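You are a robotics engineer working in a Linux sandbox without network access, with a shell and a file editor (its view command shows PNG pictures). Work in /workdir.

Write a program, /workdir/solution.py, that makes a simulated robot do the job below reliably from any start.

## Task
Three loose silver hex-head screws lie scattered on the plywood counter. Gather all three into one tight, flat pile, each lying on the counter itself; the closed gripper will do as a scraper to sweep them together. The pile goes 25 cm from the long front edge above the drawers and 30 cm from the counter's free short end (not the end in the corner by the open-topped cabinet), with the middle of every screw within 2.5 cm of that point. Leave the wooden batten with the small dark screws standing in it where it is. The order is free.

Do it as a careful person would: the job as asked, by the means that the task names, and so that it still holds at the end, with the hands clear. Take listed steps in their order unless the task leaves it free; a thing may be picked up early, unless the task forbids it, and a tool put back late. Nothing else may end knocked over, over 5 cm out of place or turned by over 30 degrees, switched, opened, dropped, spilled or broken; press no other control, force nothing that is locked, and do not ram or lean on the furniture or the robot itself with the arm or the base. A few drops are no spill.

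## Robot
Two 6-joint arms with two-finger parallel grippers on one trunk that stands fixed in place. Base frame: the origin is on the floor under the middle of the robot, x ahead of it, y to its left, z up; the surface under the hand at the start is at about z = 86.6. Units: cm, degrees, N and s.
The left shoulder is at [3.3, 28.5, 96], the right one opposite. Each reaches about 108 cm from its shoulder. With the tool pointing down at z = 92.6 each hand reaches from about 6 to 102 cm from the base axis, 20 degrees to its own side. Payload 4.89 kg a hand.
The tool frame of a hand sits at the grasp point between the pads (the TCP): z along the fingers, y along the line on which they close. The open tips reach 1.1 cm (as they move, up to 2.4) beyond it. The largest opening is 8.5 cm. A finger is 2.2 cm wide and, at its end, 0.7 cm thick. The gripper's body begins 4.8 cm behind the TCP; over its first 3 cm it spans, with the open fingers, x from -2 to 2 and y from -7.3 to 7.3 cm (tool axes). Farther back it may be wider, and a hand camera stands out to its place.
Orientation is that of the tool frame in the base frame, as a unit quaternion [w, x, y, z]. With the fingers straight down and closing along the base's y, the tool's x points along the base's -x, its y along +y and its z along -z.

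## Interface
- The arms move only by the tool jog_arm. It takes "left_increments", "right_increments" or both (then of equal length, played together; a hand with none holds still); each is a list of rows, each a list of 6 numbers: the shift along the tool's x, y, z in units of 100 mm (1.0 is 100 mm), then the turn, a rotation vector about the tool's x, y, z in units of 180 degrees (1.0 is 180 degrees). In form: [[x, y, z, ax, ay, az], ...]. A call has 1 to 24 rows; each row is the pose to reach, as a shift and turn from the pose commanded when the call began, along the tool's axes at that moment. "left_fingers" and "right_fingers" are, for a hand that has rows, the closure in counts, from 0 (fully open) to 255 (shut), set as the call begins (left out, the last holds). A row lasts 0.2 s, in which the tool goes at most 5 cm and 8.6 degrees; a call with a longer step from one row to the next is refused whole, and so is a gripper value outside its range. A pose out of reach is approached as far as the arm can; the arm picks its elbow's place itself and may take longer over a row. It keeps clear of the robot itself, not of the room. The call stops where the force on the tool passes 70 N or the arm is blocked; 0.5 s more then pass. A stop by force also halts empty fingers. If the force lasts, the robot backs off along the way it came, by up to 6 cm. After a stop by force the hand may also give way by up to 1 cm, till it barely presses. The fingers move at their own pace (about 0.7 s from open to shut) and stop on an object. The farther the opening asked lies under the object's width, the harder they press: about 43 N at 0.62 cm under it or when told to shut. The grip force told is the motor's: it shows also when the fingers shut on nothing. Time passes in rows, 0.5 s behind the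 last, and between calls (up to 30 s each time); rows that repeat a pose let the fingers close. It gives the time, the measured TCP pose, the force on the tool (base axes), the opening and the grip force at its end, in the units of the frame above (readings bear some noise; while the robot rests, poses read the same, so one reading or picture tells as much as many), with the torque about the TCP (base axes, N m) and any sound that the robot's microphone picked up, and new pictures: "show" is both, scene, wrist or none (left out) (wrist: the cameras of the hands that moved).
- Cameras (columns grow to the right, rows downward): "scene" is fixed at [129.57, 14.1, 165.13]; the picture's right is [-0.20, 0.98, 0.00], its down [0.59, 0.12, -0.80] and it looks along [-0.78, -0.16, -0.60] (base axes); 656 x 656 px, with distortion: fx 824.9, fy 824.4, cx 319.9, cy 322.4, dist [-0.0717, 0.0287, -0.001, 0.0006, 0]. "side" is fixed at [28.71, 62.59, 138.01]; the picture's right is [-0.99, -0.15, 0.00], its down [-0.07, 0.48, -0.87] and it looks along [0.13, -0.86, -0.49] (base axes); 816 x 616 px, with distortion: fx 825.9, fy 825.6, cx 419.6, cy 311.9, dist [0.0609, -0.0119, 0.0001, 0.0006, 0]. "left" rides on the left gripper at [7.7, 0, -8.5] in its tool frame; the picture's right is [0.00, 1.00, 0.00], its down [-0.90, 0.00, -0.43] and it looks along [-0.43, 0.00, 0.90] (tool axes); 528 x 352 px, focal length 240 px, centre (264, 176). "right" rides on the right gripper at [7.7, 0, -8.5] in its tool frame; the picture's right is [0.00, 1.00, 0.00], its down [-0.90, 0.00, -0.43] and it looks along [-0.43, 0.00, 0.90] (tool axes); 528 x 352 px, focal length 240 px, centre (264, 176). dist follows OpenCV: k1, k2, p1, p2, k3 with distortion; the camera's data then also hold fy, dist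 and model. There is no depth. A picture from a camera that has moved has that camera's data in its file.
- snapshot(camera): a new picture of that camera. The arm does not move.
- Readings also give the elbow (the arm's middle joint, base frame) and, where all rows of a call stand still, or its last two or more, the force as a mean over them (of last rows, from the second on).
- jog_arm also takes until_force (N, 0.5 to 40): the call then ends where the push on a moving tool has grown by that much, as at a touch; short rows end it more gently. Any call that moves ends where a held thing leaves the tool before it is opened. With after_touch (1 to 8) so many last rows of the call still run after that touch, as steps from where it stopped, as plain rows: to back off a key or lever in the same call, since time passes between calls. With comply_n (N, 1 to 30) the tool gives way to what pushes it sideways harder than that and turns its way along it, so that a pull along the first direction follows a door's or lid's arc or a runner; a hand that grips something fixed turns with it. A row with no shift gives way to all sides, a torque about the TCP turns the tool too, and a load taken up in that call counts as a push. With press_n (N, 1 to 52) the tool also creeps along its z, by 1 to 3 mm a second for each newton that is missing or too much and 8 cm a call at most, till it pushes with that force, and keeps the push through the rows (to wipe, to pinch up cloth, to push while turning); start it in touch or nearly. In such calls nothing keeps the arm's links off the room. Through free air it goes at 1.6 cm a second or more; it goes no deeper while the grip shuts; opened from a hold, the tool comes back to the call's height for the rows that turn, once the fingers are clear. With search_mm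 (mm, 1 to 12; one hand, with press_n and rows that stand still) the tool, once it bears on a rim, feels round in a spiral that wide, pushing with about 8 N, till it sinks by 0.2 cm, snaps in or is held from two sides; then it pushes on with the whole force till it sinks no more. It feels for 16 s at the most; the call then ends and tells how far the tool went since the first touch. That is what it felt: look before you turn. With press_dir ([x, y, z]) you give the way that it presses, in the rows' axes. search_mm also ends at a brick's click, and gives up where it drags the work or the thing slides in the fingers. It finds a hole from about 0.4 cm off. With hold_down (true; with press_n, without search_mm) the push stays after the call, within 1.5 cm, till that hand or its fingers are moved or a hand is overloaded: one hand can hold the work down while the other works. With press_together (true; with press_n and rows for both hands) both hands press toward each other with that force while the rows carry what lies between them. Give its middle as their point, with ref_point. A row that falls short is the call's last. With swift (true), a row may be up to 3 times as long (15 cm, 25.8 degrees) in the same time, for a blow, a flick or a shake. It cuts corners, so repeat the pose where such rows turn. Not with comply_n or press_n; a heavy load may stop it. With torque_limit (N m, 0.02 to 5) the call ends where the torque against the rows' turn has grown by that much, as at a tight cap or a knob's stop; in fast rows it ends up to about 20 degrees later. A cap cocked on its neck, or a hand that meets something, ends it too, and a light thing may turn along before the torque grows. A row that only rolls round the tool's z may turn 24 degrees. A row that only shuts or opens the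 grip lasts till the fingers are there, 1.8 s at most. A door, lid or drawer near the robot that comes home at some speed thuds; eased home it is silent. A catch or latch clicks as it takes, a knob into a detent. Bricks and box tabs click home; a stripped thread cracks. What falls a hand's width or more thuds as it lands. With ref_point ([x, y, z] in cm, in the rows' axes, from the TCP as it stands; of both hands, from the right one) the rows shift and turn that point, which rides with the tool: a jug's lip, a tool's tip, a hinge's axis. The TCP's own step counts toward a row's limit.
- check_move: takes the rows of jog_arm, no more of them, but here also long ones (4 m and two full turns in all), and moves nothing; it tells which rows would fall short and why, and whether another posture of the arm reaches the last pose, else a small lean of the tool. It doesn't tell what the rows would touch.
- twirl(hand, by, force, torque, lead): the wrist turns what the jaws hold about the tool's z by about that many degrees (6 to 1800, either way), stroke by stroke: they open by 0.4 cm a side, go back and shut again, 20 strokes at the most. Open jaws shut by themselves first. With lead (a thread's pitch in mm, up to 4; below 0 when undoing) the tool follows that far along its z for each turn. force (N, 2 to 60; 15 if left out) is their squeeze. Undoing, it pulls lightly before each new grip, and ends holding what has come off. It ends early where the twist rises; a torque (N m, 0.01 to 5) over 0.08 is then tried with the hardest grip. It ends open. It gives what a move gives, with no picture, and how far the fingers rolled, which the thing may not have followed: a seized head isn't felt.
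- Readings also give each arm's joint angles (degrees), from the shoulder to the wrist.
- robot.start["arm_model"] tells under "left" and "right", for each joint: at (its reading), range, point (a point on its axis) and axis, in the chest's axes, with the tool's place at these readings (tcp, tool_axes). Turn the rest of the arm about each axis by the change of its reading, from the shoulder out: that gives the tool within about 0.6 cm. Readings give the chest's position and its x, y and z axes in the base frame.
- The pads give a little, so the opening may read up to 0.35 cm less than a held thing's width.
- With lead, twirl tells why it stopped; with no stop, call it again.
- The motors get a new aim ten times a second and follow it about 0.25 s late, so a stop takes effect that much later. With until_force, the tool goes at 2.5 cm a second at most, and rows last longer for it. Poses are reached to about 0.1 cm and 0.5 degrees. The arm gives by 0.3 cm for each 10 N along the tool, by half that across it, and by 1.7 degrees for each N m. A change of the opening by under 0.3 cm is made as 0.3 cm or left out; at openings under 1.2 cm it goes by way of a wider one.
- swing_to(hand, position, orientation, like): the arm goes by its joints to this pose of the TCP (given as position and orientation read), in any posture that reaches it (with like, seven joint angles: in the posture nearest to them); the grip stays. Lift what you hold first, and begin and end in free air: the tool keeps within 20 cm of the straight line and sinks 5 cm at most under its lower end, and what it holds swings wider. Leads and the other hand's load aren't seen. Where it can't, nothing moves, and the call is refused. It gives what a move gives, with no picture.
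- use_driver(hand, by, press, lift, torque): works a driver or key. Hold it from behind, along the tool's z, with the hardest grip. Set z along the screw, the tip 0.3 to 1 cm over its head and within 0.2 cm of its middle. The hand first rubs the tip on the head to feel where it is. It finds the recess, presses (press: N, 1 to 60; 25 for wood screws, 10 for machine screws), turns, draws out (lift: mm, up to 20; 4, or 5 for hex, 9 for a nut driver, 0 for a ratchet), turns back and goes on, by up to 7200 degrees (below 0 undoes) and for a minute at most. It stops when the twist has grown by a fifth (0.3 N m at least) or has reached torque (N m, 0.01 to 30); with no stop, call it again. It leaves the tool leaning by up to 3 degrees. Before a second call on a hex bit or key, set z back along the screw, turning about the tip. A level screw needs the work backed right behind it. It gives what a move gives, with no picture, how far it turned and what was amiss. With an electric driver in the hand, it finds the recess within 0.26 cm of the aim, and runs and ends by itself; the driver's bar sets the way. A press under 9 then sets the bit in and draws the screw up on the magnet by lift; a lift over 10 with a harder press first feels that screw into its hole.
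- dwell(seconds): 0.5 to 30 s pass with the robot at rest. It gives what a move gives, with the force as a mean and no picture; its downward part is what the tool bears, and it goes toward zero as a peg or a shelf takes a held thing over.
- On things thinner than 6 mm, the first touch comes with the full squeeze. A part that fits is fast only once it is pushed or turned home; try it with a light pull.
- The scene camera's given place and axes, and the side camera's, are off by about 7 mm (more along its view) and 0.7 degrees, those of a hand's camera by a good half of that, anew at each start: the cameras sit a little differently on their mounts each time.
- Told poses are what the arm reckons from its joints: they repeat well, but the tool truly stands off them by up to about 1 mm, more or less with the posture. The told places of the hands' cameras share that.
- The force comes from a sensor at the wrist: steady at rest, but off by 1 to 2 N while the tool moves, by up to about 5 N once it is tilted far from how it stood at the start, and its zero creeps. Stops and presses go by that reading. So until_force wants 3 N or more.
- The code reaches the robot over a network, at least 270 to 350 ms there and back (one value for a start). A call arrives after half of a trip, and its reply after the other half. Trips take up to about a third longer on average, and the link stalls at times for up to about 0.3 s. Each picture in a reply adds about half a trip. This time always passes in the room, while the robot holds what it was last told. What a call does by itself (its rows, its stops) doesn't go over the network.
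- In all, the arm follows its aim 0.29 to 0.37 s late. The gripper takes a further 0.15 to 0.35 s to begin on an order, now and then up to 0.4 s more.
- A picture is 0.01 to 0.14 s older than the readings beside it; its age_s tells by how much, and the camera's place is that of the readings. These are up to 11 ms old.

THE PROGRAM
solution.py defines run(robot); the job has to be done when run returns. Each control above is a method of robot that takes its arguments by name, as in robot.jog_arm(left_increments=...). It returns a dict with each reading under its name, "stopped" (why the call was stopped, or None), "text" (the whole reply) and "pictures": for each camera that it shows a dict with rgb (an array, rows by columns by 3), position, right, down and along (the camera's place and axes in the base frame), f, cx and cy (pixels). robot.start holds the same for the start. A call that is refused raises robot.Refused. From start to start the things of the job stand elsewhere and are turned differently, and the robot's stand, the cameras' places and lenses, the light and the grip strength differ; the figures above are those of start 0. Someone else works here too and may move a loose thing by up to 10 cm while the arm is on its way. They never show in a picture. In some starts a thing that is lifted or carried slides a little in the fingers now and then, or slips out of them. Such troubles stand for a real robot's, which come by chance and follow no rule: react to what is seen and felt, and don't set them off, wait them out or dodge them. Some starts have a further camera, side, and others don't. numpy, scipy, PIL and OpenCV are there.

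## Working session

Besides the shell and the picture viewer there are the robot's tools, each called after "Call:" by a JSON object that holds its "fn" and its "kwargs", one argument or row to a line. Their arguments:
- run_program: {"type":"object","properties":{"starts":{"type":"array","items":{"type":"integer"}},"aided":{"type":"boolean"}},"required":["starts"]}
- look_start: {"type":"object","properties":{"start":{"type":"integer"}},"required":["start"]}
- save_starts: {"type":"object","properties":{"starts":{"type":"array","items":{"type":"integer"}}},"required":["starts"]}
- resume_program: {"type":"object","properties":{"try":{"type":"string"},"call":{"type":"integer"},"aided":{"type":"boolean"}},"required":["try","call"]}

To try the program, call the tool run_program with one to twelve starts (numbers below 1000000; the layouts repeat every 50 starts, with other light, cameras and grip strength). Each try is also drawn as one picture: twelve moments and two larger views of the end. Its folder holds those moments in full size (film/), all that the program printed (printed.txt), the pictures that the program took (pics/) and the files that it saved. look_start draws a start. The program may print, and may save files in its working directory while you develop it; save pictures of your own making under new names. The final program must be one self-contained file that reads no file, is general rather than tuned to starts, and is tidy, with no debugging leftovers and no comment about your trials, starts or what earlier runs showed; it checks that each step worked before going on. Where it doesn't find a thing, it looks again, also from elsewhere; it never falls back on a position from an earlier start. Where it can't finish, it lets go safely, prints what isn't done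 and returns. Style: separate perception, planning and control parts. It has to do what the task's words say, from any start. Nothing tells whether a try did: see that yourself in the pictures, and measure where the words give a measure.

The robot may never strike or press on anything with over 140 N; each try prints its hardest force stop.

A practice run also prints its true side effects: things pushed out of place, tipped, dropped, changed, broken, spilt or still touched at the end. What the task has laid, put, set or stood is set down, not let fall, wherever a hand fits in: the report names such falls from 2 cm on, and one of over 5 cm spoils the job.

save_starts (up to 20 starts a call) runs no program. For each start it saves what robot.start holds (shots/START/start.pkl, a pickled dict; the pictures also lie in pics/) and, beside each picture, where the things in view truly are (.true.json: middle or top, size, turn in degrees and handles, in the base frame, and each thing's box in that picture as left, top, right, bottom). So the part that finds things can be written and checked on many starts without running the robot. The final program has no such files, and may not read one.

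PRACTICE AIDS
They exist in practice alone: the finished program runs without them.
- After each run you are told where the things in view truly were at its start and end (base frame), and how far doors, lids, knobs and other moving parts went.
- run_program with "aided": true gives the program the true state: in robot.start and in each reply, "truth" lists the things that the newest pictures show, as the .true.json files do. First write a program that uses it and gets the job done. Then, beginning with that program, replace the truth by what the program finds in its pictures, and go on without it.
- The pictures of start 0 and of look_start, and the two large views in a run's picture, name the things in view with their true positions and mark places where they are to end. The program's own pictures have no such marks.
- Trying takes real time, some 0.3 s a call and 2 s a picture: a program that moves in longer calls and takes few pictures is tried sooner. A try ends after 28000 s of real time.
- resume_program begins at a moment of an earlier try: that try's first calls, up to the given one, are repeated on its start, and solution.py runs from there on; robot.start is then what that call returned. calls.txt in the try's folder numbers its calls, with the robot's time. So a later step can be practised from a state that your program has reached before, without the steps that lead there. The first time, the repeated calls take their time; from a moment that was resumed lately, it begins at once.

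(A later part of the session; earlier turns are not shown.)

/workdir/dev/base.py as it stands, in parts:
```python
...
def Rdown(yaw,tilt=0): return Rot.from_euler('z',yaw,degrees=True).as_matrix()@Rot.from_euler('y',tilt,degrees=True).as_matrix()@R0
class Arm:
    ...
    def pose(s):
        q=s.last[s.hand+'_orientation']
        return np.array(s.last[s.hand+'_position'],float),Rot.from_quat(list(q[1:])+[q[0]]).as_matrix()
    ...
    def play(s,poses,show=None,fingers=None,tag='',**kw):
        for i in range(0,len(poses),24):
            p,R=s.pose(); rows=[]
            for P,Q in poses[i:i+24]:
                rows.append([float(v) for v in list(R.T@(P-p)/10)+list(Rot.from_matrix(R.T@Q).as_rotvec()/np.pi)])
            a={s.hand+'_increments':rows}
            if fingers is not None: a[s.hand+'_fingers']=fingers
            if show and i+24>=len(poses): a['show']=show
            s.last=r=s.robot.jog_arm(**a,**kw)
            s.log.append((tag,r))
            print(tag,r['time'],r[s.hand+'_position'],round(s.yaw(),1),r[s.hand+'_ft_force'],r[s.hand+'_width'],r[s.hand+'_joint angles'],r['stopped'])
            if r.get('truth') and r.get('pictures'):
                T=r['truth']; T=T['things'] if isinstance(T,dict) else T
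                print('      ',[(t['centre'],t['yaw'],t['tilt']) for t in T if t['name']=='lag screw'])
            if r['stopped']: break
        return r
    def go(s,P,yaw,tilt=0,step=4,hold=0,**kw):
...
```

```bash
cd /workdir; cat runs/005_start0/printed.txt | cut -c1-220 | head -70; ls runs/005_start0 runs/005_start0/pics
```

```text
park 2.7 [44.93, 50.01, 118.04] -0.0 [0.4, 0.1, 0.9] 8.51 [-31.5, -15.7, 0.0, 97.9, 82.3, 89.7, -31.4] None
v0 4.7 [49.96, -15.02, 119.98] -0.1 [-0.1, 0.6, -0.3] 0.0 [16.4, 1.3, 0.0, 80.3, 81.7, 89.9, 16.5] None
       [([38.8, -8.6, 87.3], 110.0, 2), ([39.2, 8.4, 87.3], 110.0, 2), ([65.6, -2.9, 87.3], 110.0, 2)]
v1 7.1 [45.02, -9.95, 124.99] 0.0 [-0.3, 0.7, 0.8] 0.0 [19.9, 15.7, 0.0, 53.3, 45.3, 81.9, 18.2] None
       [([38.8, -8.6, 87.3], 110.0, 2), ([39.2, 8.4, 87.3], 110.0, 2), ([65.6, -2.9, 87.3], 110.0, 2)]
v2 11.0 [42.0, -19.98, 118.06] 90.2 [0.4, 0.2, -0.2] 0.0 [12.9, -12.0, 0.0, 95.1, 82.9, 89.9, -77.2] None
       [([38.8, -8.6, 87.3], 110.0, 2), ([39.2, 8.4, 87.3], 110.0, 2), ([65.6, -2.9, 87.3], 110.0, 2)]
v3 14.6 [42.07, -20.02, 117.98] 170.1 [0.3, 0.1, 0.1] 0.0 [12.9, -12.2, 0.0, 95.4, 83.5, 90.0, -157.2] None
       [([38.8, -8.6, 87.3], 110.0, 2), ([39.2, 8.4, 87.3], 110.0, 2), ([65.6, -2.9, 87.3], 110.0, 2)]
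v4 20.6 [40.49, -27.31, 112.14] -19.2 [0.1, 0.1, 0.5] 0.0 [2.1, -19.6, 0.0, 109.2, 89.6, 89.9, 21.2] None
v4 23.8 [40.01, -30.06, 110.04] -90.0 [0.1, 0.4, 0.1] 0.0 [-2.4, -21.5, 0.0, 113.3, 91.6, 90.1, 87.6] None
       [([38.8, -8.6, 87.3], 110.0, 2), ([39.2, 8.4, 87.3], 110.0, 2), ([65.6, -2.9, 87.3], 110.0, 2)]
v5 27.8 [35.97, -35.0, 108.02] -0.2 [-0.2, 0.2, 0.4] 0.0 [-9.7, -16.6, 0.0, 110.3, 74.3, 93.4, -8.9] None
       [([38.8, -8.6, 87.3], 110.0, 2), ([39.2, 8.4, 87.3], 110.0, 2), ([65.6, -2.9, 87.3], 110.0, 2)]
v6 30.8 [47.95, -11.9, 100.04] 0.1 [-0.1, 0.0, -0.3] 0.0 [20.6, 4.5, 0.0, 106.7, 111.1, 90.0, 20.5] None
       [([38.8, -8.6, 87.3], 110.0, 2), ([39.2, 8.4, 87.3], 110.0, 2), ([65.6, -2.9, 87.3], 110.0, 2)]
pre 33.0 [48.05, -12.0, 90.46] 0.1 [0.4, 0.4, 0.0] 0.0 [20.5, 11.1, 0.0, 114.9, 125.9, 90.0, 20.3] None
touch 36.6 [47.99, -11.99, 88.96] 0.1 [0.0, 0.1, 0.3] 0.0 [20.5, 12.4, 0.0, 116.0, 128.4, 90.0, 20.4] stopped in row 13 (right hand): the force on the tool changed by as much as was asked; the commanded pose now lies on 
time: 37.9
left_position: [44.96, 50.0, 118.03]
left_orientation: [0.001, 0.0, 1.0, 0.0]
left_ft_force: [0.4, 0.1, -0.5]
left_mean force: [0.29, 0.0, -0.39]
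left_ft_torque: [-0.01, 0.04, -0.01]
left_width: 8.51
left_grasp_force: 0.0
left_joint angles: [-31.3, -15.6, 0.0, 97.8, 82.3, 90.0, -31.3]
left_elbow: [-3.39, 35.5, 136.91]
right_position: [47.99, -11.99, 88.96]
right_orientation: [0.0, -0.001, 1.0, 0.0]
right_ft_force: [-0.3, 0.1, 0.2]
right_mean force: [-0.03, 0.06, 0.14]
right_ft_torque: [-0.01, -0.06, 0.02]
right_width: 0.0
right_grasp_force: 33.2
right_joint angles: [20.5, 12.4, 0.0, 116.0, 128.4, 90.0, 20.4]
right_elbow: [14.31, -38.2, 137.5]
chest position: [-0.0, -0.01, 96.0]
chest axes: [[1.0, 0.0, 0.0], [0.0, 1.0, 0.0], [0.0, 0.0, 1.0]]
up0.05 39.7 [47.99, -11.99, 88.96] 0.1 [0.1, 0.3, -0.4] 0.0 [20.5, 12.4, 0.0, 116.0, 128.4, 90.0, 20.4] None
up0.10 41.5 [47.98, -12.02, 89.05] -0.5 [0.2, 0.3, 0.2] 0.0 [20.5, 12.3, 0.0, 116.0, 128.2, 90.0, 20.8] None
up0.15 43.3 [47.97, -12.01, 89.18] 0.1 [0.1, 0.0, 0.0] 0.0 [20.5, 12.2, 0.0, 115.9, 128.1, 90.0, 20.4] None
up0.20 45.1 [48.07, -11.98, 89.16] 0.1 [0.5, 0.2, -0.4] 0.0 [20.5, 12.3, 0.0, 115.7, 128.0, 90.0, 20.3] None
up0.30 46.9 [47.98, -12.0, 89.25] 0.1 [0.3, 0.2, 0.1] 0.0 [20.5, 12.1, 0.0, 115.8, 127.9, 90.0, 20.4] None
up 48.3 [47.96, -12.0, 96.0] 0.1 [0.2, 0.4, -0.2] 0.0 [20.5, 6.7, 0.0, 110.7, 117.4, 90.0, 20.4] None
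above 51.5 [36.19, -9.56, 96.0] -70.3 [0.6, 0.2, -0.1] 0.0 [29.5, -3.4, 0.0, 121.2, 118.0, 90.1, 99.8] None
       [([38.8, -8.6, 87.3], 110.0, 2), ([39.2, 8.4, 87.3], 110.0, 2), ([65.6, -2.9, 87.3], 110.0, 2)]
down 54.5 [36.18, -9.54, 89.27] -70.2 [0.4, 0.4, 0.0] 0.0 [29.4, 2.8, 0.0, 126.7, 129.3, 90.0, 99.7] None
       [([38.8, -8.6, 87.3], 110.0, 2), ([39.2, 8.4, 87.3], 110.0, 2), ([65.6, -2.9, 87.3], 110.0, 2)]
push 57.3 [38.76, -8.57, 89.23] -69.6 [0.3, 0.0, -0.3] 0.0 [29.0, 6.1, 0.0, 123.3, 129.5, 90.1, 98.7] None
       [([40.2, -7.9, 87.1], 117.0, 135), ([39.2, 8.4, 87.3], 110.0, 2), ([65.6, -2.9, 87.3], 110.0, 2)]
push 59.7 [40.7, -7.93, 89.38] -70.0 [-0.6, 0.2, 3.1] 0.0 [28.4, 8.3, 0.0, 120.2, 128.4, 89.9, 98.5] None
       [([41.6, -7.4, 87.1], 116.0, 172), ([39.2, 8.4, 87.3], 110.0, 2), ([65.6, -2.9, 87.3], 110.0, 2)]
push 62.3 [43.41, -6.89, 89.37] -70.0 [-2.5, -0.6, 7.9] 0.0 [27.9, 11.7, 0.0, 116.1, 127.7, 89.8, 98.0] None
       [([44.3, -6.5, 87.1], 113.0, 163), ([39.2, 8.4, 87.3], 110.0, 2), ([65.6, -2.9, 87.3], 110.0, 2)]
push 65.2 [46.4, -5.85, 89.36] -70.2 [-2.3, -1.4, 9.6] 0.0 [27.5, 15.2, 0.0, 111.6, 126.7, 90.0, 97.7] None
       [([47.3, -5.4, 87.1], 113.0, 162), ([39.2, 8.4, 87.3], 110.0, 2), ([65.6, -2.9, 87.3], 110.0, 2)]
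arc 68.8 [49.74, -6.34, 89.36] -129.6 [-0.3, 3.9, 9.7] 0.0 [25.5, 17.8, 0.0, 108.1, 126.2, 90.2, 155.1] None
       [([50.6, -6.9, 87.1], 53.0, 162), ([39.2, 8.4, 87.3], 110.0, 2), ([65.6, -2.9, 87.3], 110.0, 2)]
arc 71.0 [50.72, -7.75, 89.39] -151.8 [-0.2, 3.0, 12.3] 0.0 [23.4, 17.7, 0.0, 108.1, 125.6, 89.5, 175.3] None
       [([51.2, -8.5, 87.1], 32.0, 153), ([39.2, 8.4, 87.3], 110.0, 2), ([65.6, -2.9, 87.3], 110.0, 2)]
Traceback (most recent call last):
  File "solution.py", line 66, in run
    A.play(poses,show='wrist',tag='arc')
    ~~~~~~^^^^^^^^^^^^^^^^^^^^^^^^^^^^^^
  File "solution.py", line 20, in play
runs/005_start0:
calls.txt
film
film.png
pics
printed.txt
solution.py

runs/005_start0/pics:
000_left.json
000_left.png
000_right.json
000_right.png
000_scene.json
000_scene.png
000_side.json
000_side.png
002_right.json
002_right.png
003_right.json
003_right.png
005_right.json
005_right.png
006_right.json
006_right.png
010_right.json
010_right.png
011_right.json
011_right.png
013_right.json
013_right.png
026_right.json
026_right.png
028_right.json
028_right.png
028_scene.json
028_scene.png
029_right.json
029_right.png
030_right.json
030_right.png
032_right.json
032_right.png
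033_right.json
033_right.png
035_right.json
035_right.png
036_right.json
036_right.png
```

View /workdir/runs/005_start0/film.png

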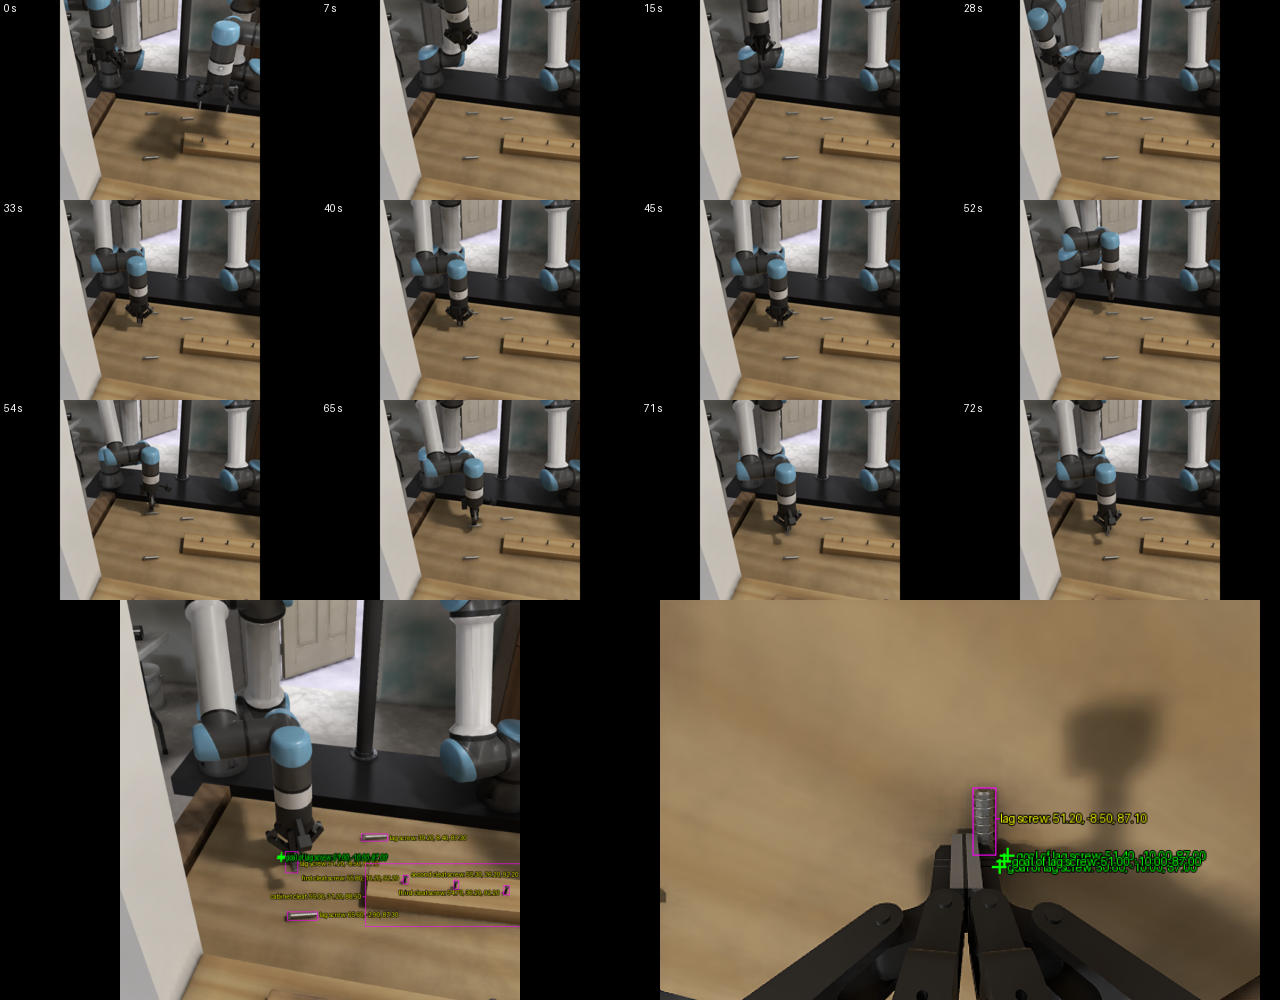

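```bash
cd /workdir; cat > dev/grid.py <<'E'
import sys,cv2,numpy as np,os
cols=int(sys.argv[1]); sc=float(sys.argv[2]); ims=[]
for f in sys.argv[3:]:
    im=cv2.imread(f); im=cv2.resize(im,None,fx=sc,fy=sc,interpolation=cv2.INTER_CUBIC if sc>1 else cv2.INTER_AREA)
    cv2.putText(im,os.path.basename(f)[:14],(5,16),0,0.5,(0,255,255),1); ims.append(im)
H=max(i.shape[0] for i in ims); W=max(i.shape[1] for i in ims)
ims=[cv2.copyMakeBorder(i,0,H-i.shape[0],0,W-i.shape[1],0) for i in ims]
while len(ims)%cols: ims.append(ims[0]*0)
cv2.imwrite('dev/g.png',np.vstack([np.hstack(ims[i:i+cols]) for i in range(0,len(ims),cols)]))
E
python3 dev/grid.py 3 1.2 runs/005_start0/pics/0{02,03,05,06,10,11,13,26,28,29,30,35}_right.png
```

```text
(no output)
```

View /workdir/dev/g.png

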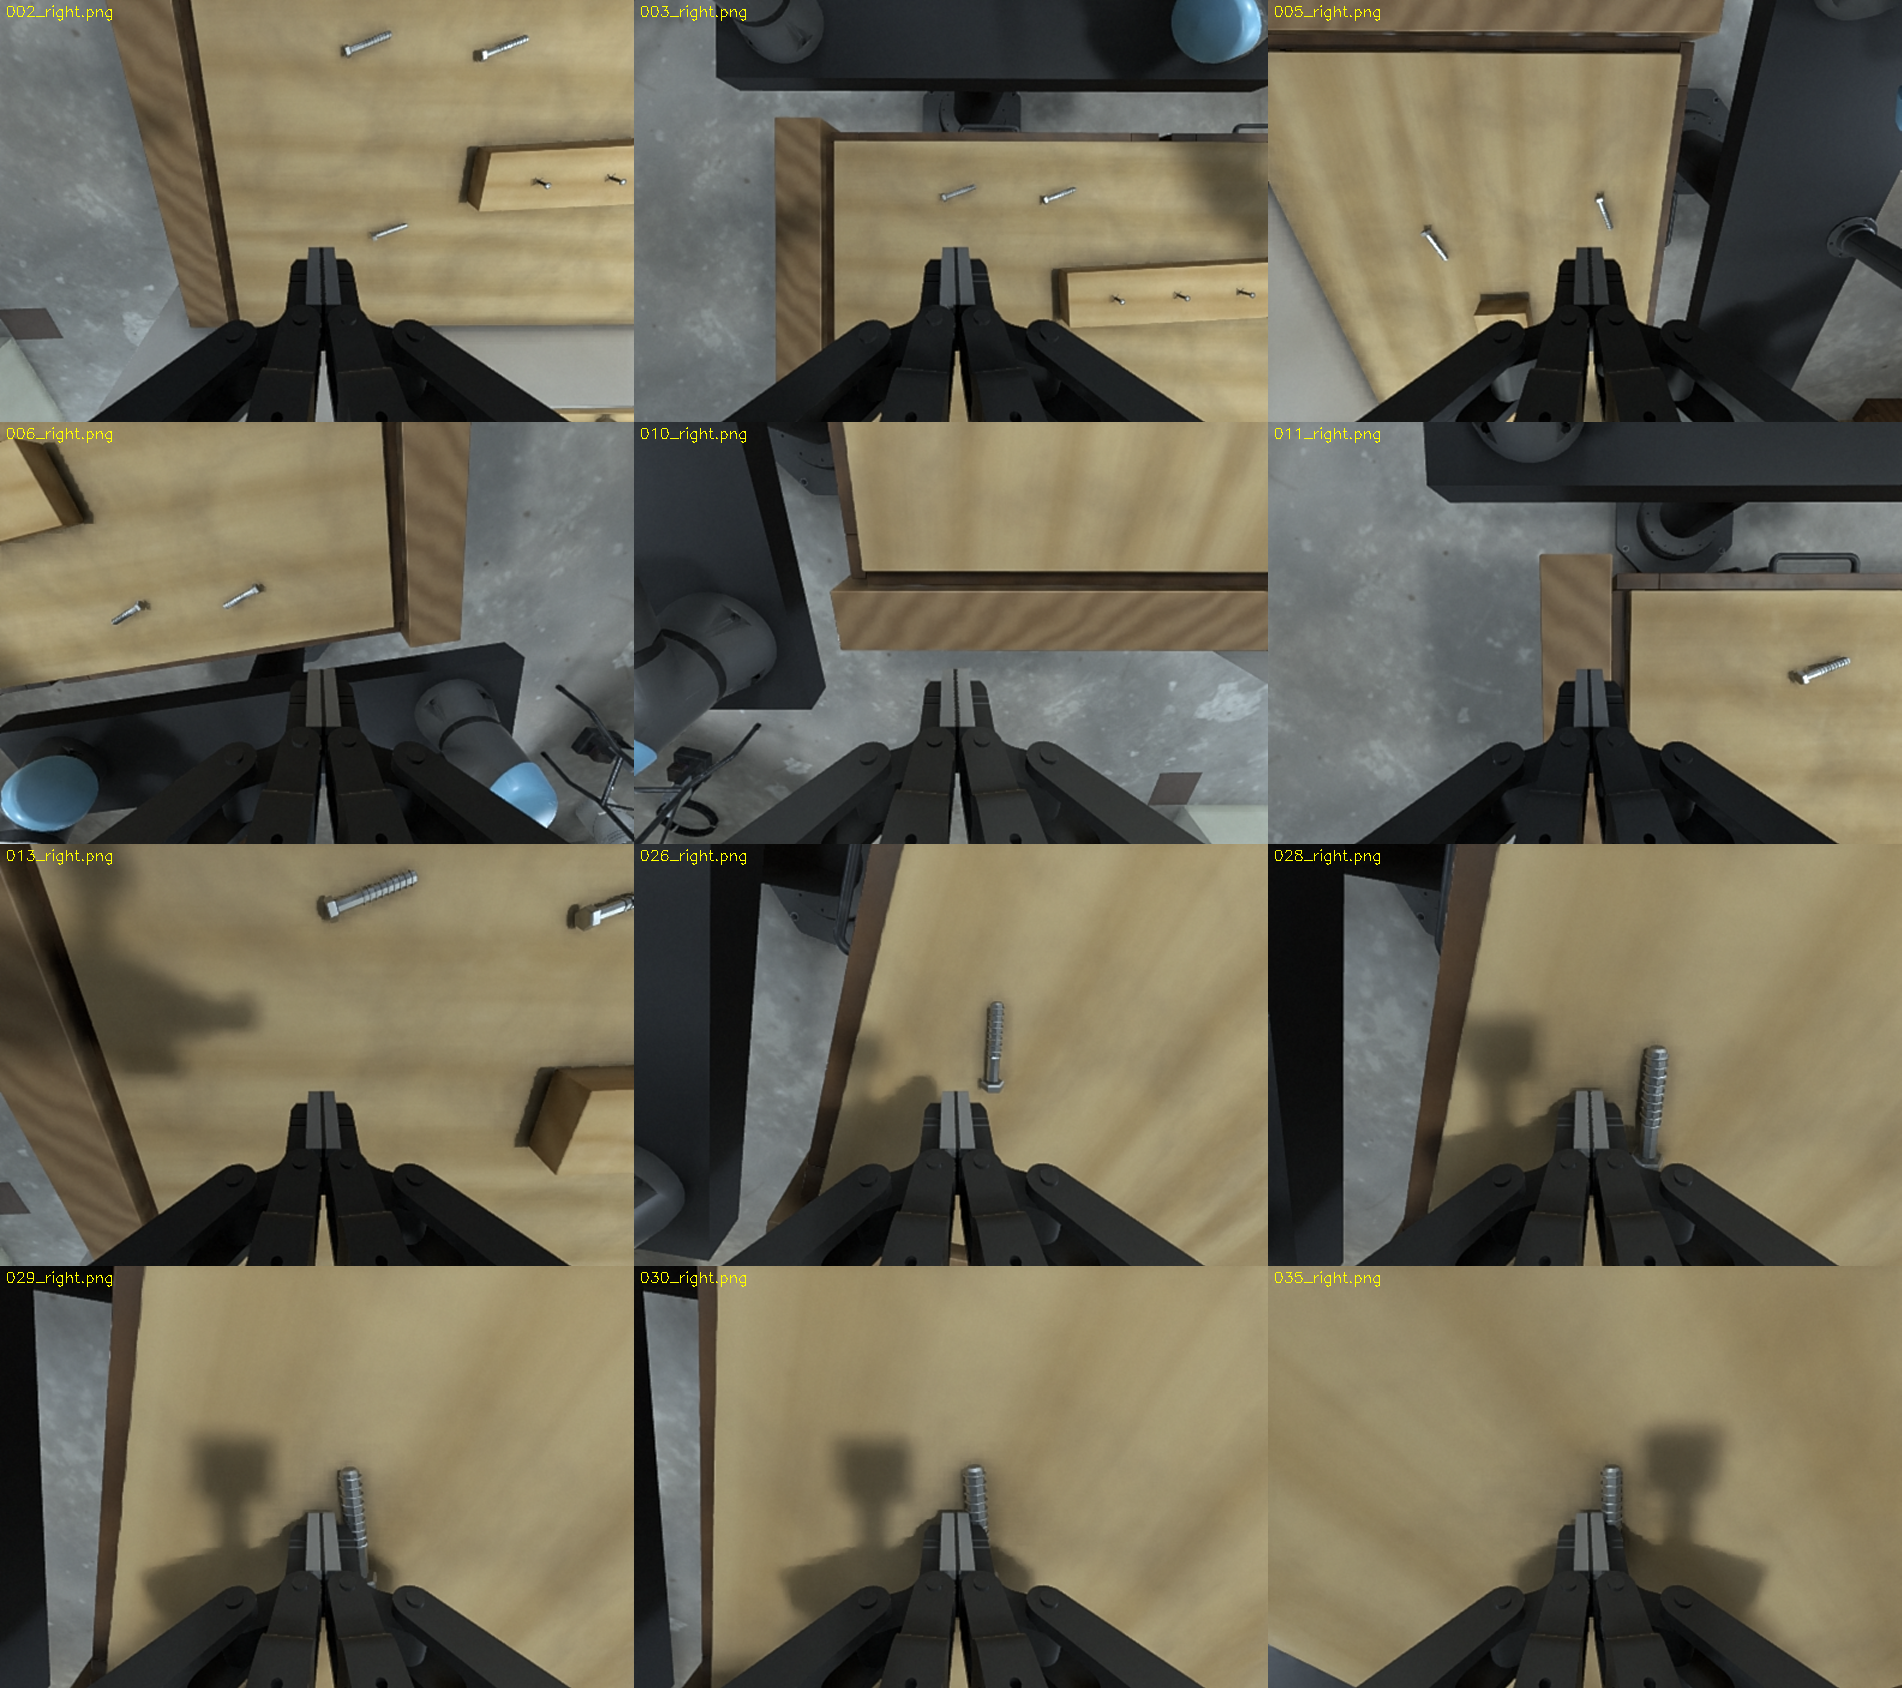

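```bash
cd /workdir; sed -i "s/if r.get('truth') and r.get('pictures'):/if r.get('truth'):/" dev/base.py; cat dev/base.py > solution.py; cat >> solution.py <<'E'
def u(h): return np.array([np.cos(np.radians(h)),np.sin(np.radians(h))])
def test(A,c,h,off,reach,zp,turns,shift=0.4):
    c=np.array(c)+shift*u(290)
    A.go([*(c-(reach+1.5)*u(h)),96],h+off,tag='above')
    A.go([*(c-(reach+1.5)*u(h)),zp],h+off,step=1,show='wrist',hold=2,tag='down')
    for k in (0,1,2,4,6):
        A.go([*(c+(k-reach)*u(h)),zp],h+off,step=0.4,hold=1,tag='push',show='wrist' if k in(2,6) else None)
    p=c+6*u(h)
    for sgn in turns:
        poses=[]
        for k in range(8):
            h+=sgn*2; p=p+0.4*u(h); h+=sgn*2
            poses.append((np.array([*(p-reach*u(h)),zp]),Rdown(h+off)))
        A.play(poses,show='wrist',tag='arc')
    print('expected',p,h)
    A.go([*(p-(reach+1)*u(h)),zp],h+off,step=0.3,show='wrist',tag='back')
    A.go([*(p-(reach+1)*u(h)),96],h+off,show='wrist',tag='lift')
def run(robot):
    L=Arm(robot,'left'); A=Arm(robot,'right')
    L.go([45,50,118],0,tag='park'); A.last=L.last
    A.go([55,-15,110],0,fingers=255,hold=2,tag='v0',show='wrist')
    z=88.96
    test(A,[65.6,-2.9],200,-180,1.55,z+0.12,(1,1,-1))
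    test(A,[38.8,-8.6],20,-90,1.55,z+0.03,(1,-1))
    test(A,[39.2,8.4],20,0,1.55,z+0.12,(-1,-1,-1),shift=0.0)
    A.go([55,-15,110],0,hold=2,tag='v0',show='wrist')
E
```

```text
(no output)
```

Call:
{"fn": "run_program", "kwargs": {
  "starts": [0],
  "aided": true
}}

```text
start 0: the program ran to its end; ended at 92 s after 38 calls; force stops 0; side effects: none; picture: runs/006_start0/film.png
truly, at the start (base frame, cm): lag screw middle [38.8, -8.6, 87.3], turned 110.0 degrees; lag screw middle [39.2, 8.4, 87.3], turned 110.0 degrees; lag screw middle [65.6, -2.9, 87.3], turned 110.0 degrees; first cleat screw middle [55.8, 16.2, 92.2], slid to 0.0 (shut 0.0, open 1.8); second cleat screw middle [55.3, 26.2, 92.2], slid to 0.0 (shut 0.0, open 1.8); cabinet cleat middle [55.0, 31.2, 88.5], turned 93.0 degrees; third cleat screw middle [54.7, 36.2, 92.2], slid to 0.0 (shut 0.0, open 1.8); fourth cleat screw middle [54.2, 46.2, 92.2], slid to 0.0 (shut 0.0, open 1.8); hammer middle [94.0, 15.0, 104.6], turned 92.0 degrees; end cabinet drawer middle [47.7, -2.0, 74.4], slid to 0.0 (shut 0.0, open 42.0)
truly, at the end (base frame, cm): lag screw middle [49.3, -2.5, 87.3], turned 124.0 degrees; lag screw middle [53.1, 9.9, 87.1], turned 104.0 degrees; lag screw middle [54.9, -8.3, 87.2], turned 75.0 degrees; fourth cleat screw middle [54.5, 46.2, 92.2], slid to 0.0 (shut 0.0, open 1.8); third cleat screw middle [55.5, 36.2, 92.2], slid to 0.0 (shut 0.0, open 1.8); first cleat screw middle [57.5, 16.3, 92.2], slid to 0.0 (shut 0.0, open 1.8); cabinet cleat middle [56.0, 31.3, 88.5], turned 96.0 degrees; second cleat screw middle [56.5, 26.3, 92.2], slid to 0.0 (shut 0.0, open 1.8); end cabinet drawer middle [47.7, -2.0, 74.4], slid to 0.0 (shut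 0.0, open 42.0)
truly, parts that move: first cleat screw slides from 0 (shut) to 18 (open) mm: 0 at the start, 0 to 0 on the way, 0 at the end; second cleat screw slides from 0 (shut) to 18 (open) mm: 0 at the start, 0 to 0 on the way, 0 at the end; third cleat screw slides from 0 (shut) to 18 (open) mm: 0 at the start, 0 to 0 on the way, 0 at the end; fourth cleat screw slides from 0 (shut) to 18 (open) mm: 0 at the start, 0 to 0 on the way, 0 at the end; end cabinet drawer slides from 0 (shut) to 420 (open) mm: 0 at the start, 0 to 0 on the way, 0 at the end
, 125.4, 89.6, 24.8] None
       [([49.3, -2.5, 87.3], 124.0, 15), ([39.2, 8.4, 87.3], 110.0, 2), ([54.9, -8.3, 87.2], 75.0, 105)]
push 68.2 [37.73, 7.87, 89.1] 20.0 [0.4, 0.0, -0.3] 0.0 [44.6, 21.2, 0.0, 103.6, 124.8, 90.3, 24.5] None
       [([49.3, -2.5, 87.3], 124.0, 15), ([39.2, 8.4, 87.3], 110.0, 2), ([54.9, -8.3, 87.2], 75.0, 105)]
push 70.0 [38.71, 8.17, 89.09] 19.7 [0.4, 0.5, -0.2] 0.0 [43.9, 22.1, 0.0, 102.2, 124.2, 89.7, 24.2] None
       [([49.3, -2.5, 87.3], 124.0, 15), ([40.1, 8.8, 87.3], 108.0, 45), ([54.9, -8.3, 87.2], 75.0, 105)]
push 71.8 [39.56, 8.61, 89.03] 20.2 [0.7, -0.2, -0.1] 0.0 [43.8, 23.1, 0.0, 100.7, 123.9, 90.3, 23.6] None
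       [([49.3, -2.5, 87.3], 124.0, 15), ([41.1, 9.2, 87.2], 107.0, 75), ([54.9, -8.3, 87.2], 75.0, 105)]
push 74.3 [41.53, 9.23, 89.17] 19.7 [0.2, 0.3, 0.1] 0.0 [42.8, 24.8, 0.0, 98.0, 123.2, 89.8, 23.1] None
       [([49.3, -2.5, 87.3], 124.0, 15), ([43.0, 9.8, 87.1], 112.0, 164), ([54.9, -8.3, 87.2], 75.0, 105)]
push 76.6 [43.38, 9.95, 89.07] 20.1 [0.2, 0.5, -0.4] 0.0 [42.2, 27.1, 0.0, 94.6, 121.3, 90.0, 22.0] None
       [([49.3, -2.5, 87.3], 124.0, 15), ([44.8, 10.6, 87.2], 118.0, 75), ([54.9, -8.3, 87.2], 75.0, 105)]
arc 79.4 [46.54, 10.96, 89.05] -12.0 [0.2, 0.6, 0.1] 0.0 [41.0, 30.2, 0.0, 89.5, 119.4, 90.1, 53.0] None
       [([49.3, -2.5, 87.3], 124.0, 15), ([48.1, 11.6, 87.2], 107.0, 78), ([54.9, -8.3, 87.2], 75.0, 105)]
arc 82.2 [49.6, 10.29, 89.16] -44.0 [-1.1, 0.7, 1.1] 0.0 [38.8, 31.6, 0.0, 87.1, 119.0, 89.9, 82.7] None
       [([49.3, -2.5, 87.3], 124.0, 15), ([51.3, 11.9, 87.1], 87.0, 135), ([54.9, -8.3, 87.2], 75.0, 105)]
arc 85.0 [51.97, 7.92, 89.0] -75.8 [-0.4, 0.6, -0.1] 0.0 [35.9, 31.5, 0.0, 87.7, 119.3, 89.8, 111.7] None
       [([49.3, -2.5, 87.3], 124.0, 15), ([53.0, 9.9, 87.1], 106.0, 135), ([54.9, -8.3, 87.2], 75.0, 105)]
expected [52.35869896  6.45337709] -76
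back 86.9 [51.77, 8.97, 89.08] -75.8 [0.4, 0.4, 0.0] 0.0 [36.9, 32.3, 0.0, 86.0, 118.3, 90.3, 112.7] None
       [([49.3, -2.5, 87.3], 124.0, 15), ([53.1, 9.9, 87.1], 104.0, 135), ([54.9, -8.3, 87.2], 75.0, 105)]
lift 88.5 [51.75, 8.87, 96.0] -76.4 [0.4, 0.2, -0.1] 0.0 [36.6, 28.4, 0.0, 81.2, 109.4, 89.6, 112.9] None
       [([49.3, -2.5, 87.3], 124.0, 15), ([53.1, 9.9, 87.1], 104.0, 135), ([54.9, -8.3, 87.2], 75.0, 105)]
v0 92.1 [54.99, -14.99, 110.07] 0.1 [0.5, 0.4, 0.0] 0.0 [15.1, 7.3, 0.0, 88.4, 95.6, 90.2, 15.0] None
       [([49.3, -2.5, 87.3], 124.0, 15), ([53.1, 9.9, 87.1], 104.0, 135), ([54.9, -8.3, 87.2], 75.0, 105)]
```

```bash
cd /workdir; d=$(ls -d runs/* | tail -1); sed -E 's/ 0.0 \[[^]]*\] None//' $d/printed.txt | paste - - | cut -c1-250; ls $d/pics/*right.png | wc -l
```

```text
park 2.7 [44.92, 50.03, 118.03] -0.0 [0.5, 0.1, 0.8] 8.51 [-31.5, -15.7, 0.0, 97.9, 82.3, 89.7, -31.5] None	       [([38.8, -8.6, 87.3], 110.0, 2), ([39.2, 8.4, 87.3], 110.0, 2), ([65.6, -2.9, 87.3], 110.0, 2)]
v0 4.7 [55.02, -14.99, 109.97] -0.1 [0.0, 0.5, -0.1]	       [([38.8, -8.6, 87.3], 110.0, 2), ([39.2, 8.4, 87.3], 110.0, 2), ([65.6, -2.9, 87.3], 110.0, 2)]
above 7.0 [68.54, -2.22, 95.95] 20.2 [-0.4, 0.3, 0.1]	       [([38.8, -8.6, 87.3], 110.0, 2), ([39.2, 8.4, 87.3], 110.0, 2), ([65.6, -2.9, 87.3], 110.0, 2)]
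down 9.8 [68.6, -2.31, 89.11] 20.2 [0.2, 0.4, -0.3]	       [([38.8, -8.6, 87.3], 110.0, 2), ([39.2, 8.4, 87.3], 110.0, 2), ([65.6, -2.9, 87.3], 110.0, 2)]
push 12.0 [67.22, -2.71, 89.09] 19.8 [0.1, 0.4, -0.3]	       [([38.8, -8.6, 87.3], 110.0, 2), ([39.2, 8.4, 87.3], 110.0, 2), ([65.6, -2.9, 87.3], 110.0, 2)]
push 13.9 [66.27, -3.11, 89.08] 19.8 [0.5, 0.4, -0.2]	       [([38.8, -8.6, 87.3], 110.0, 2), ([39.2, 8.4, 87.3], 110.0, 2), ([64.4, -3.2, 87.2], 109.0, 78)]
push 15.7 [65.29, -3.44, 89.07] 20.0 [0.6, 0.4, 0.0]	       [([38.8, -8.6, 87.3], 110.0, 2), ([39.2, 8.4, 87.3], 110.0, 2), ([63.5, -3.5, 87.2], 111.0, 105)]
push 18.1 [63.44, -4.04, 89.09] 20.1 [0.4, 0.3, -0.1]	       [([38.8, -8.6, 87.3], 110.0, 2), ([39.2, 8.4, 87.3], 110.0, 2), ([61.9, -4.1, 87.1], 105.0, 164)]
push 20.5 [61.57, -4.83, 89.04] 20.1 [0.1, 0.3, -0.2]	       [([38.8, -8.6, 87.3], 110.0, 2), ([39.2, 8.4, 87.3], 110.0, 2), ([60.0, -4.7, 87.2], 107.0, 105)]
arc 23.3 [58.48, -5.93, 89.12] 51.4 [-0.1, 0.7, 0.4]	       [([38.8, -8.6, 87.3], 110.0, 2), ([39.2, 8.4, 87.3], 110.0, 2), ([56.7, -5.6, 87.2], 101.0, 105)]
arc 26.1 [56.54, -8.61, 89.09] 84.4 [0.1, 0.4, -0.1]	       [([38.8, -8.6, 87.3], 110.0, 2), ([39.2, 8.4, 87.3], 110.0, 2), ([55.1, -6.9, 87.2], 87.0, 105)]
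arc 28.8 [56.17, -11.83, 89.08] 51.8 [0.0, 0.0, 0.3]	       [([38.8, -8.6, 87.3], 110.0, 2), ([39.2, 8.4, 87.3], 110.0, 2), ([54.9, -8.3, 87.2], 75.0, 105)]
expected [ 55.17587135 -13.0432792 ] 232	back 30.8 [56.71, -11.02, 89.03] 52.0 [-0.2, 0.1, 0.0]
       [([38.8, -8.6, 87.3], 110.0, 2), ([39.2, 8.4, 87.3], 110.0, 2), ([54.9, -8.3, 87.2], 75.0, 105)]	lift 32.4 [56.7, -11.05, 95.99] 52.0 [0.0, -0.4, -0.2]
       [([38.8, -8.6, 87.3], 110.0, 2), ([39.2, 8.4, 87.3], 110.0, 2), ([54.9, -8.3, 87.2], 75.0, 105)]	above 36.8 [36.05, -10.16, 96.04] -69.8 [0.4, -0.2, -0.4]
       [([38.8, -8.6, 87.3], 110.0, 2), ([39.2, 8.4, 87.3], 110.0, 2), ([54.9, -8.3, 87.2], 75.0, 105)]	down 39.8 [36.09, -10.05, 89.0] -69.6 [0.3, -0.3, 0.2]
       [([38.8, -8.6, 87.3], 110.0, 2), ([39.2, 8.4, 87.3], 110.0, 2), ([54.9, -8.3, 87.2], 75.0, 105)]	push 42.1 [37.48, -9.46, 89.0] -70.2 [0.2, 0.2, -0.3]
       [([38.9, -8.5, 87.3], 110.0, 15), ([39.2, 8.4, 87.3], 110.0, 2), ([54.9, -8.3, 87.2], 75.0, 105)]	push 43.9 [38.42, -9.14, 89.0] -70.2 [0.1, -0.1, -0.3]
       [([39.7, -8.2, 87.3], 111.0, 15), ([39.2, 8.4, 87.3], 110.0, 2), ([54.9, -8.3, 87.2], 75.0, 105)]	push 45.7 [39.39, -8.84, 88.97] -70.2 [-0.3, -0.5, -0.4]
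       [([40.6, -7.8, 87.3], 111.0, 15), ([39.2, 8.4, 87.3], 110.0, 2), ([54.9, -8.3, 87.2], 75.0, 105)]	push 48.0 [41.24, -8.14, 88.96] -69.8 [-0.1, 0.2, -0.3]
       [([42.5, -7.1, 87.3], 111.0, 15), ([39.2, 8.4, 87.3], 110.0, 2), ([54.9, -8.3, 87.2], 75.0, 105)]	push 50.4 [43.1, -7.49, 89.01] -69.8 [-0.2, 0.3, -0.2]
       [([44.3, -6.3, 87.3], 111.0, 15), ([39.2, 8.4, 87.3], 110.0, 2), ([54.9, -8.3, 87.2], 75.0, 105)]	arc 53.2 [46.21, -6.29, 89.0] -37.8 [0.0, 0.1, -0.1]
       [([46.9, -4.5, 87.3], 129.0, 15), ([39.2, 8.4, 87.3], 110.0, 2), ([54.9, -8.3, 87.2], 75.0, 105)]	arc 56.0 [48.19, -3.72, 89.01] -70.0 [1.0, -0.3, -0.1]
       [([49.3, -2.5, 87.3], 124.0, 15), ([39.2, 8.4, 87.3], 110.0, 2), ([54.9, -8.3, 87.2], 75.0, 105)]	expected [49.68667773 -3.20987861] 20
back 58.0 [47.36, -4.11, 89.0] -70.5 [0.5, 0.2, 0.0]	       [([49.3, -2.5, 87.3], 124.0, 15), ([39.2, 8.4, 87.3], 110.0, 2), ([54.9, -8.3, 87.2], 75.0, 105)]
lift 59.7 [47.24, -4.02, 95.96] -69.9 [-0.2, -0.1, -0.6]	       [([49.3, -2.5, 87.3], 124.0, 15), ([39.2, 8.4, 87.3], 110.0, 2), ([54.9, -8.3, 87.2], 75.0, 105)]
above 63.2 [36.32, 7.3, 95.99] 20.1 [0.4, -0.2, -0.3]	       [([49.3, -2.5, 87.3], 124.0, 15), ([39.2, 8.4, 87.3], 110.0, 2), ([54.9, -8.3, 87.2], 75.0, 105)]
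down 66.0 [36.32, 7.37, 89.02] 20.1 [0.4, 0.4, 0.4]	       [([49.3, -2.5, 87.3], 124.0, 15), ([39.2, 8.4, 87.3], 110.0, 2), ([54.9, -8.3, 87.2], 75.0, 105)]
push 68.2 [37.73, 7.87, 89.1] 20.0 [0.4, 0.0, -0.3]	       [([49.3, -2.5, 87.3], 124.0, 15), ([39.2, 8.4, 87.3], 110.0, 2), ([54.9, -8.3, 87.2], 75.0, 105)]
push 70.0 [38.71, 8.17, 89.09] 19.7 [0.4, 0.5, -0.2]	       [([49.3, -2.5, 87.3], 124.0, 15), ([40.1, 8.8, 87.3], 108.0, 45), ([54.9, -8.3, 87.2], 75.0, 105)]
push 71.8 [39.56, 8.61, 89.03] 20.2 [0.7, -0.2, -0.1]	       [([49.3, -2.5, 87.3], 124.0, 15), ([41.1, 9.2, 87.2], 107.0, 75), ([54.9, -8.3, 87.2], 75.0, 105)]
push 74.3 [41.53, 9.23, 89.17] 19.7 [0.2, 0.3, 0.1]	       [([49.3, -2.5, 87.3], 124.0, 15), ([43.0, 9.8, 87.1], 112.0, 164), ([54.9, -8.3, 87.2], 75.0, 105)]
push 76.6 [43.38, 9.95, 89.07] 20.1 [0.2, 0.5, -0.4]	       [([49.3, -2.5, 87.3], 124.0, 15), ([44.8, 10.6, 87.2], 118.0, 75), ([54.9, -8.3, 87.2], 75.0, 105)]
arc 79.4 [46.54, 10.96, 89.05] -12.0 [0.2, 0.6, 0.1]	       [([49.3, -2.5, 87.3], 124.0, 15), ([48.1, 11.6, 87.2], 107.0, 78), ([54.9, -8.3, 87.2], 75.0, 105)]
arc 82.2 [49.6, 10.29, 89.16] -44.0 [-1.1, 0.7, 1.1]	       [([49.3, -2.5, 87.3], 124.0, 15), ([51.3, 11.9, 87.1], 87.0, 135), ([54.9, -8.3, 87.2], 75.0, 105)]
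arc 85.0 [51.97, 7.92, 89.0] -75.8 [-0.4, 0.6, -0.1]	       [([49.3, -2.5, 87.3], 124.0, 15), ([53.0, 9.9, 87.1], 106.0, 135), ([54.9, -8.3, 87.2], 75.0, 105)]
expected [52.35869896  6.45337709] -76	back 86.9 [51.77, 8.97, 89.08] -75.8 [0.4, 0.4, 0.0]
       [([49.3, -2.5, 87.3], 124.0, 15), ([53.1, 9.9, 87.1], 104.0, 135), ([54.9, -8.3, 87.2], 75.0, 105)]	lift 88.5 [51.75, 8.87, 96.0] -76.4 [0.4, 0.2, -0.1]
       [([49.3, -2.5, 87.3], 124.0, 15), ([53.1, 9.9, 87.1], 104.0, 135), ([54.9, -8.3, 87.2], 75.0, 105)]	v0 92.1 [54.99, -14.99, 110.07] 0.1 [0.5, 0.4, 0.0]
       [([49.3, -2.5, 87.3], 124.0, 15), ([53.1, 9.9, 87.1], 104.0, 135), ([54.9, -8.3, 87.2], 75.0, 105)]	
26
```

```bash
cd /workdir; ls runs/006_start0/pics/*right.png | sed -n '11,17p' | xargs python3 -c "
import sys,cv2,numpy as np
ims=[cv2.resize(cv2.imread(f)[130:300,200:370],None,fx=2.7,fy=2.7,interpolation=cv2.INTER_CUBIC) for f in sys.argv[1:]]
ims=[np.clip(255*(i/255.)**0.7,0,255).astype('u1') for i in ims]
ims.append(ims[0]*0)
cv2.imwrite('dev/g.png',np.vstack([np.hstack(ims[:4]),np.hstack(ims[4:8])]))"
```

```text
(no output)
```

View /workdir/dev/g.png

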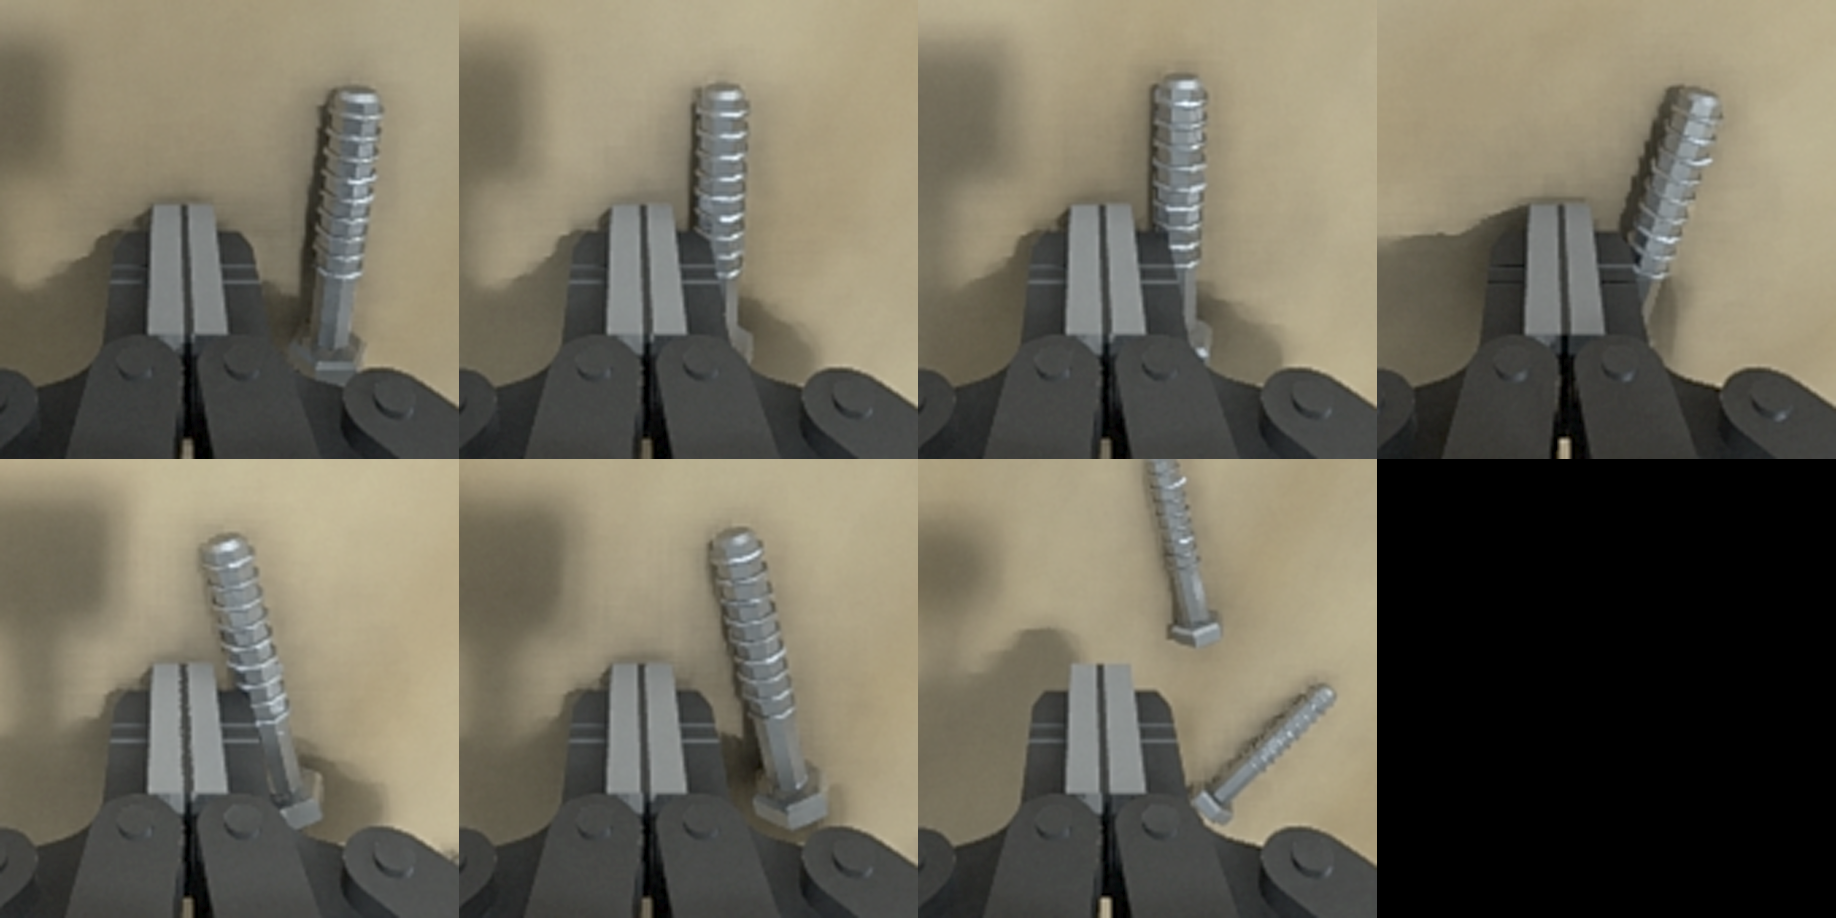

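```bash
cd /workdir; sed -e '/print(tag,r\[.time.\]/d' -e '/if r.get(.truth.)/,+2d' dev/base.py > dev/baseq.py; cat dev/baseq.py > solution.py; cat >> solution.py <<'E'
def u(h): return np.array([np.cos(np.radians(h)),np.sin(np.radians(h))])
def wrap(a): return (a+180)%360-180
def screws(r):
    T=r['truth']; T=T['things'] if isinstance(T,dict) else T
    return [t for t in T if t['name']=='lag screw']
def run(robot):
    L=Arm(robot,'left'); A=Arm(robot,'right')
    S=screws(robot.start); key=tuple(S[0]['centre'][:2]); print(key)
    x=round(robot.start['right_position'][0],1)
    EXP={51.2:[(s,0,0,0.03) for s in (0,0.4,0.8,1.2,-0.4,-0.8,1.6,-1.2,2.0,-2.0)],
         53.1:[(0.3,k,0,0.03) for k in (2,-2,3.5,-3.5,5,-5)]+[(0.9,5,0,0.03),(-0.3,-5,0,0.03),(1.5,10,0,0.03),(-1.0,-10,0,0.03)],
         65.0:[(0.3,0,b,0.03) for b in (15,-15,25,-25,35,-35,45,-45)],
         59.8:[(0.3,0,0,dz) for dz in (-0.1,-0.05,0.0,0.05,0.1,0.15,0.2,0.1)]}[x]
    L.go([45,50,118],0,tag='park'); A.last=L.last
    A.go([48,-10,112],0,fingers=255,hold=2,tag='v0',show='wrist')
    S=screws(A.last); c=min((np.array(t['centre'][:2]) for t in S),key=lambda c:c[0]+c[1]); Z=np.array([45,-12.])
    A.go([50,-15,90],0,hold=1)
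    A.go([50,-15,88],0,step=0.1,until_force=4); z=A.pose()[0][2]; print('touch',z,A.last['right_ft_force'])
    A.go([50,-15,93],0)
    head=290
    def get():
        nonlocal c,head
        t=min(screws(A.last),key=lambda t:np.linalg.norm(np.array(t['centre'][:2])-c))
        c=np.array(t['centre'][:2]); head=min((t['yaw'],t['yaw']+180),key=lambda a:abs(wrap(a-head)))
        return t
    for s,k,b,dz in EXP:
        get()
        side=min((1,-1),key=lambda sd:np.linalg.norm(c+4*u(head+90*sd)-Z))
        h=head+90*side; c0=c.copy(); h0=h; head0=head
        psi=wrap(2*(h-90+30))/2-30
        p=c+s*u(head)-1.55*u(h); zp=z+dz
        A.play([]) if 0 else None
        A.go([*(p-1.0*u(h)),92],psi)
        A.go([*(p-1.0*u(h)),zp],psi,step=1,hold=1)
        out=[]
        for seg in range(3):
            poses=[]
            if seg==0: poses=[(np.array([*(p-0.5*u(h)),zp]),Rdown(psi)),(np.array([*p,zp]),Rdown(psi))]
            for i in range(4):
                dh=k*side*0.4
                m=p+1.55*u(h)+0.4*u(h+dh/2-b*side); h+=dh; psi+=dh; p=m-1.55*u(h)
                poses.append((np.array([*p,zp]),Rdown(psi)))
            A.play(poses); t=get(); P=A.pose()[0]
            rel=c-P[:2]
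            out.append('[n %.2f s %.2f rot %d lag %d tilt %d z %.2f F %.1f]'%(rel@u(h),-rel@u(head),side*wrap(head-head0),side*wrap(head-head0-(h-h0)),t['tilt'],P[2],A.last['right_ft_force'][2]))
        A.play([(np.array([*(p-0.4*u(h)),zp]),Rdown(psi)),(np.array([*(p-1.0*u(h)),zp+0.3]),Rdown(psi)),(np.array([*(p-1.2*u(h)),92]),Rdown(psi))])
        c1=c.copy(); get()
        print('s',s,'k',k,'b',b,'dz',dz,'side',side,*out,'after %.1f'%np.linalg.norm(c-c1),c)
E
```

```text
(no output)
```

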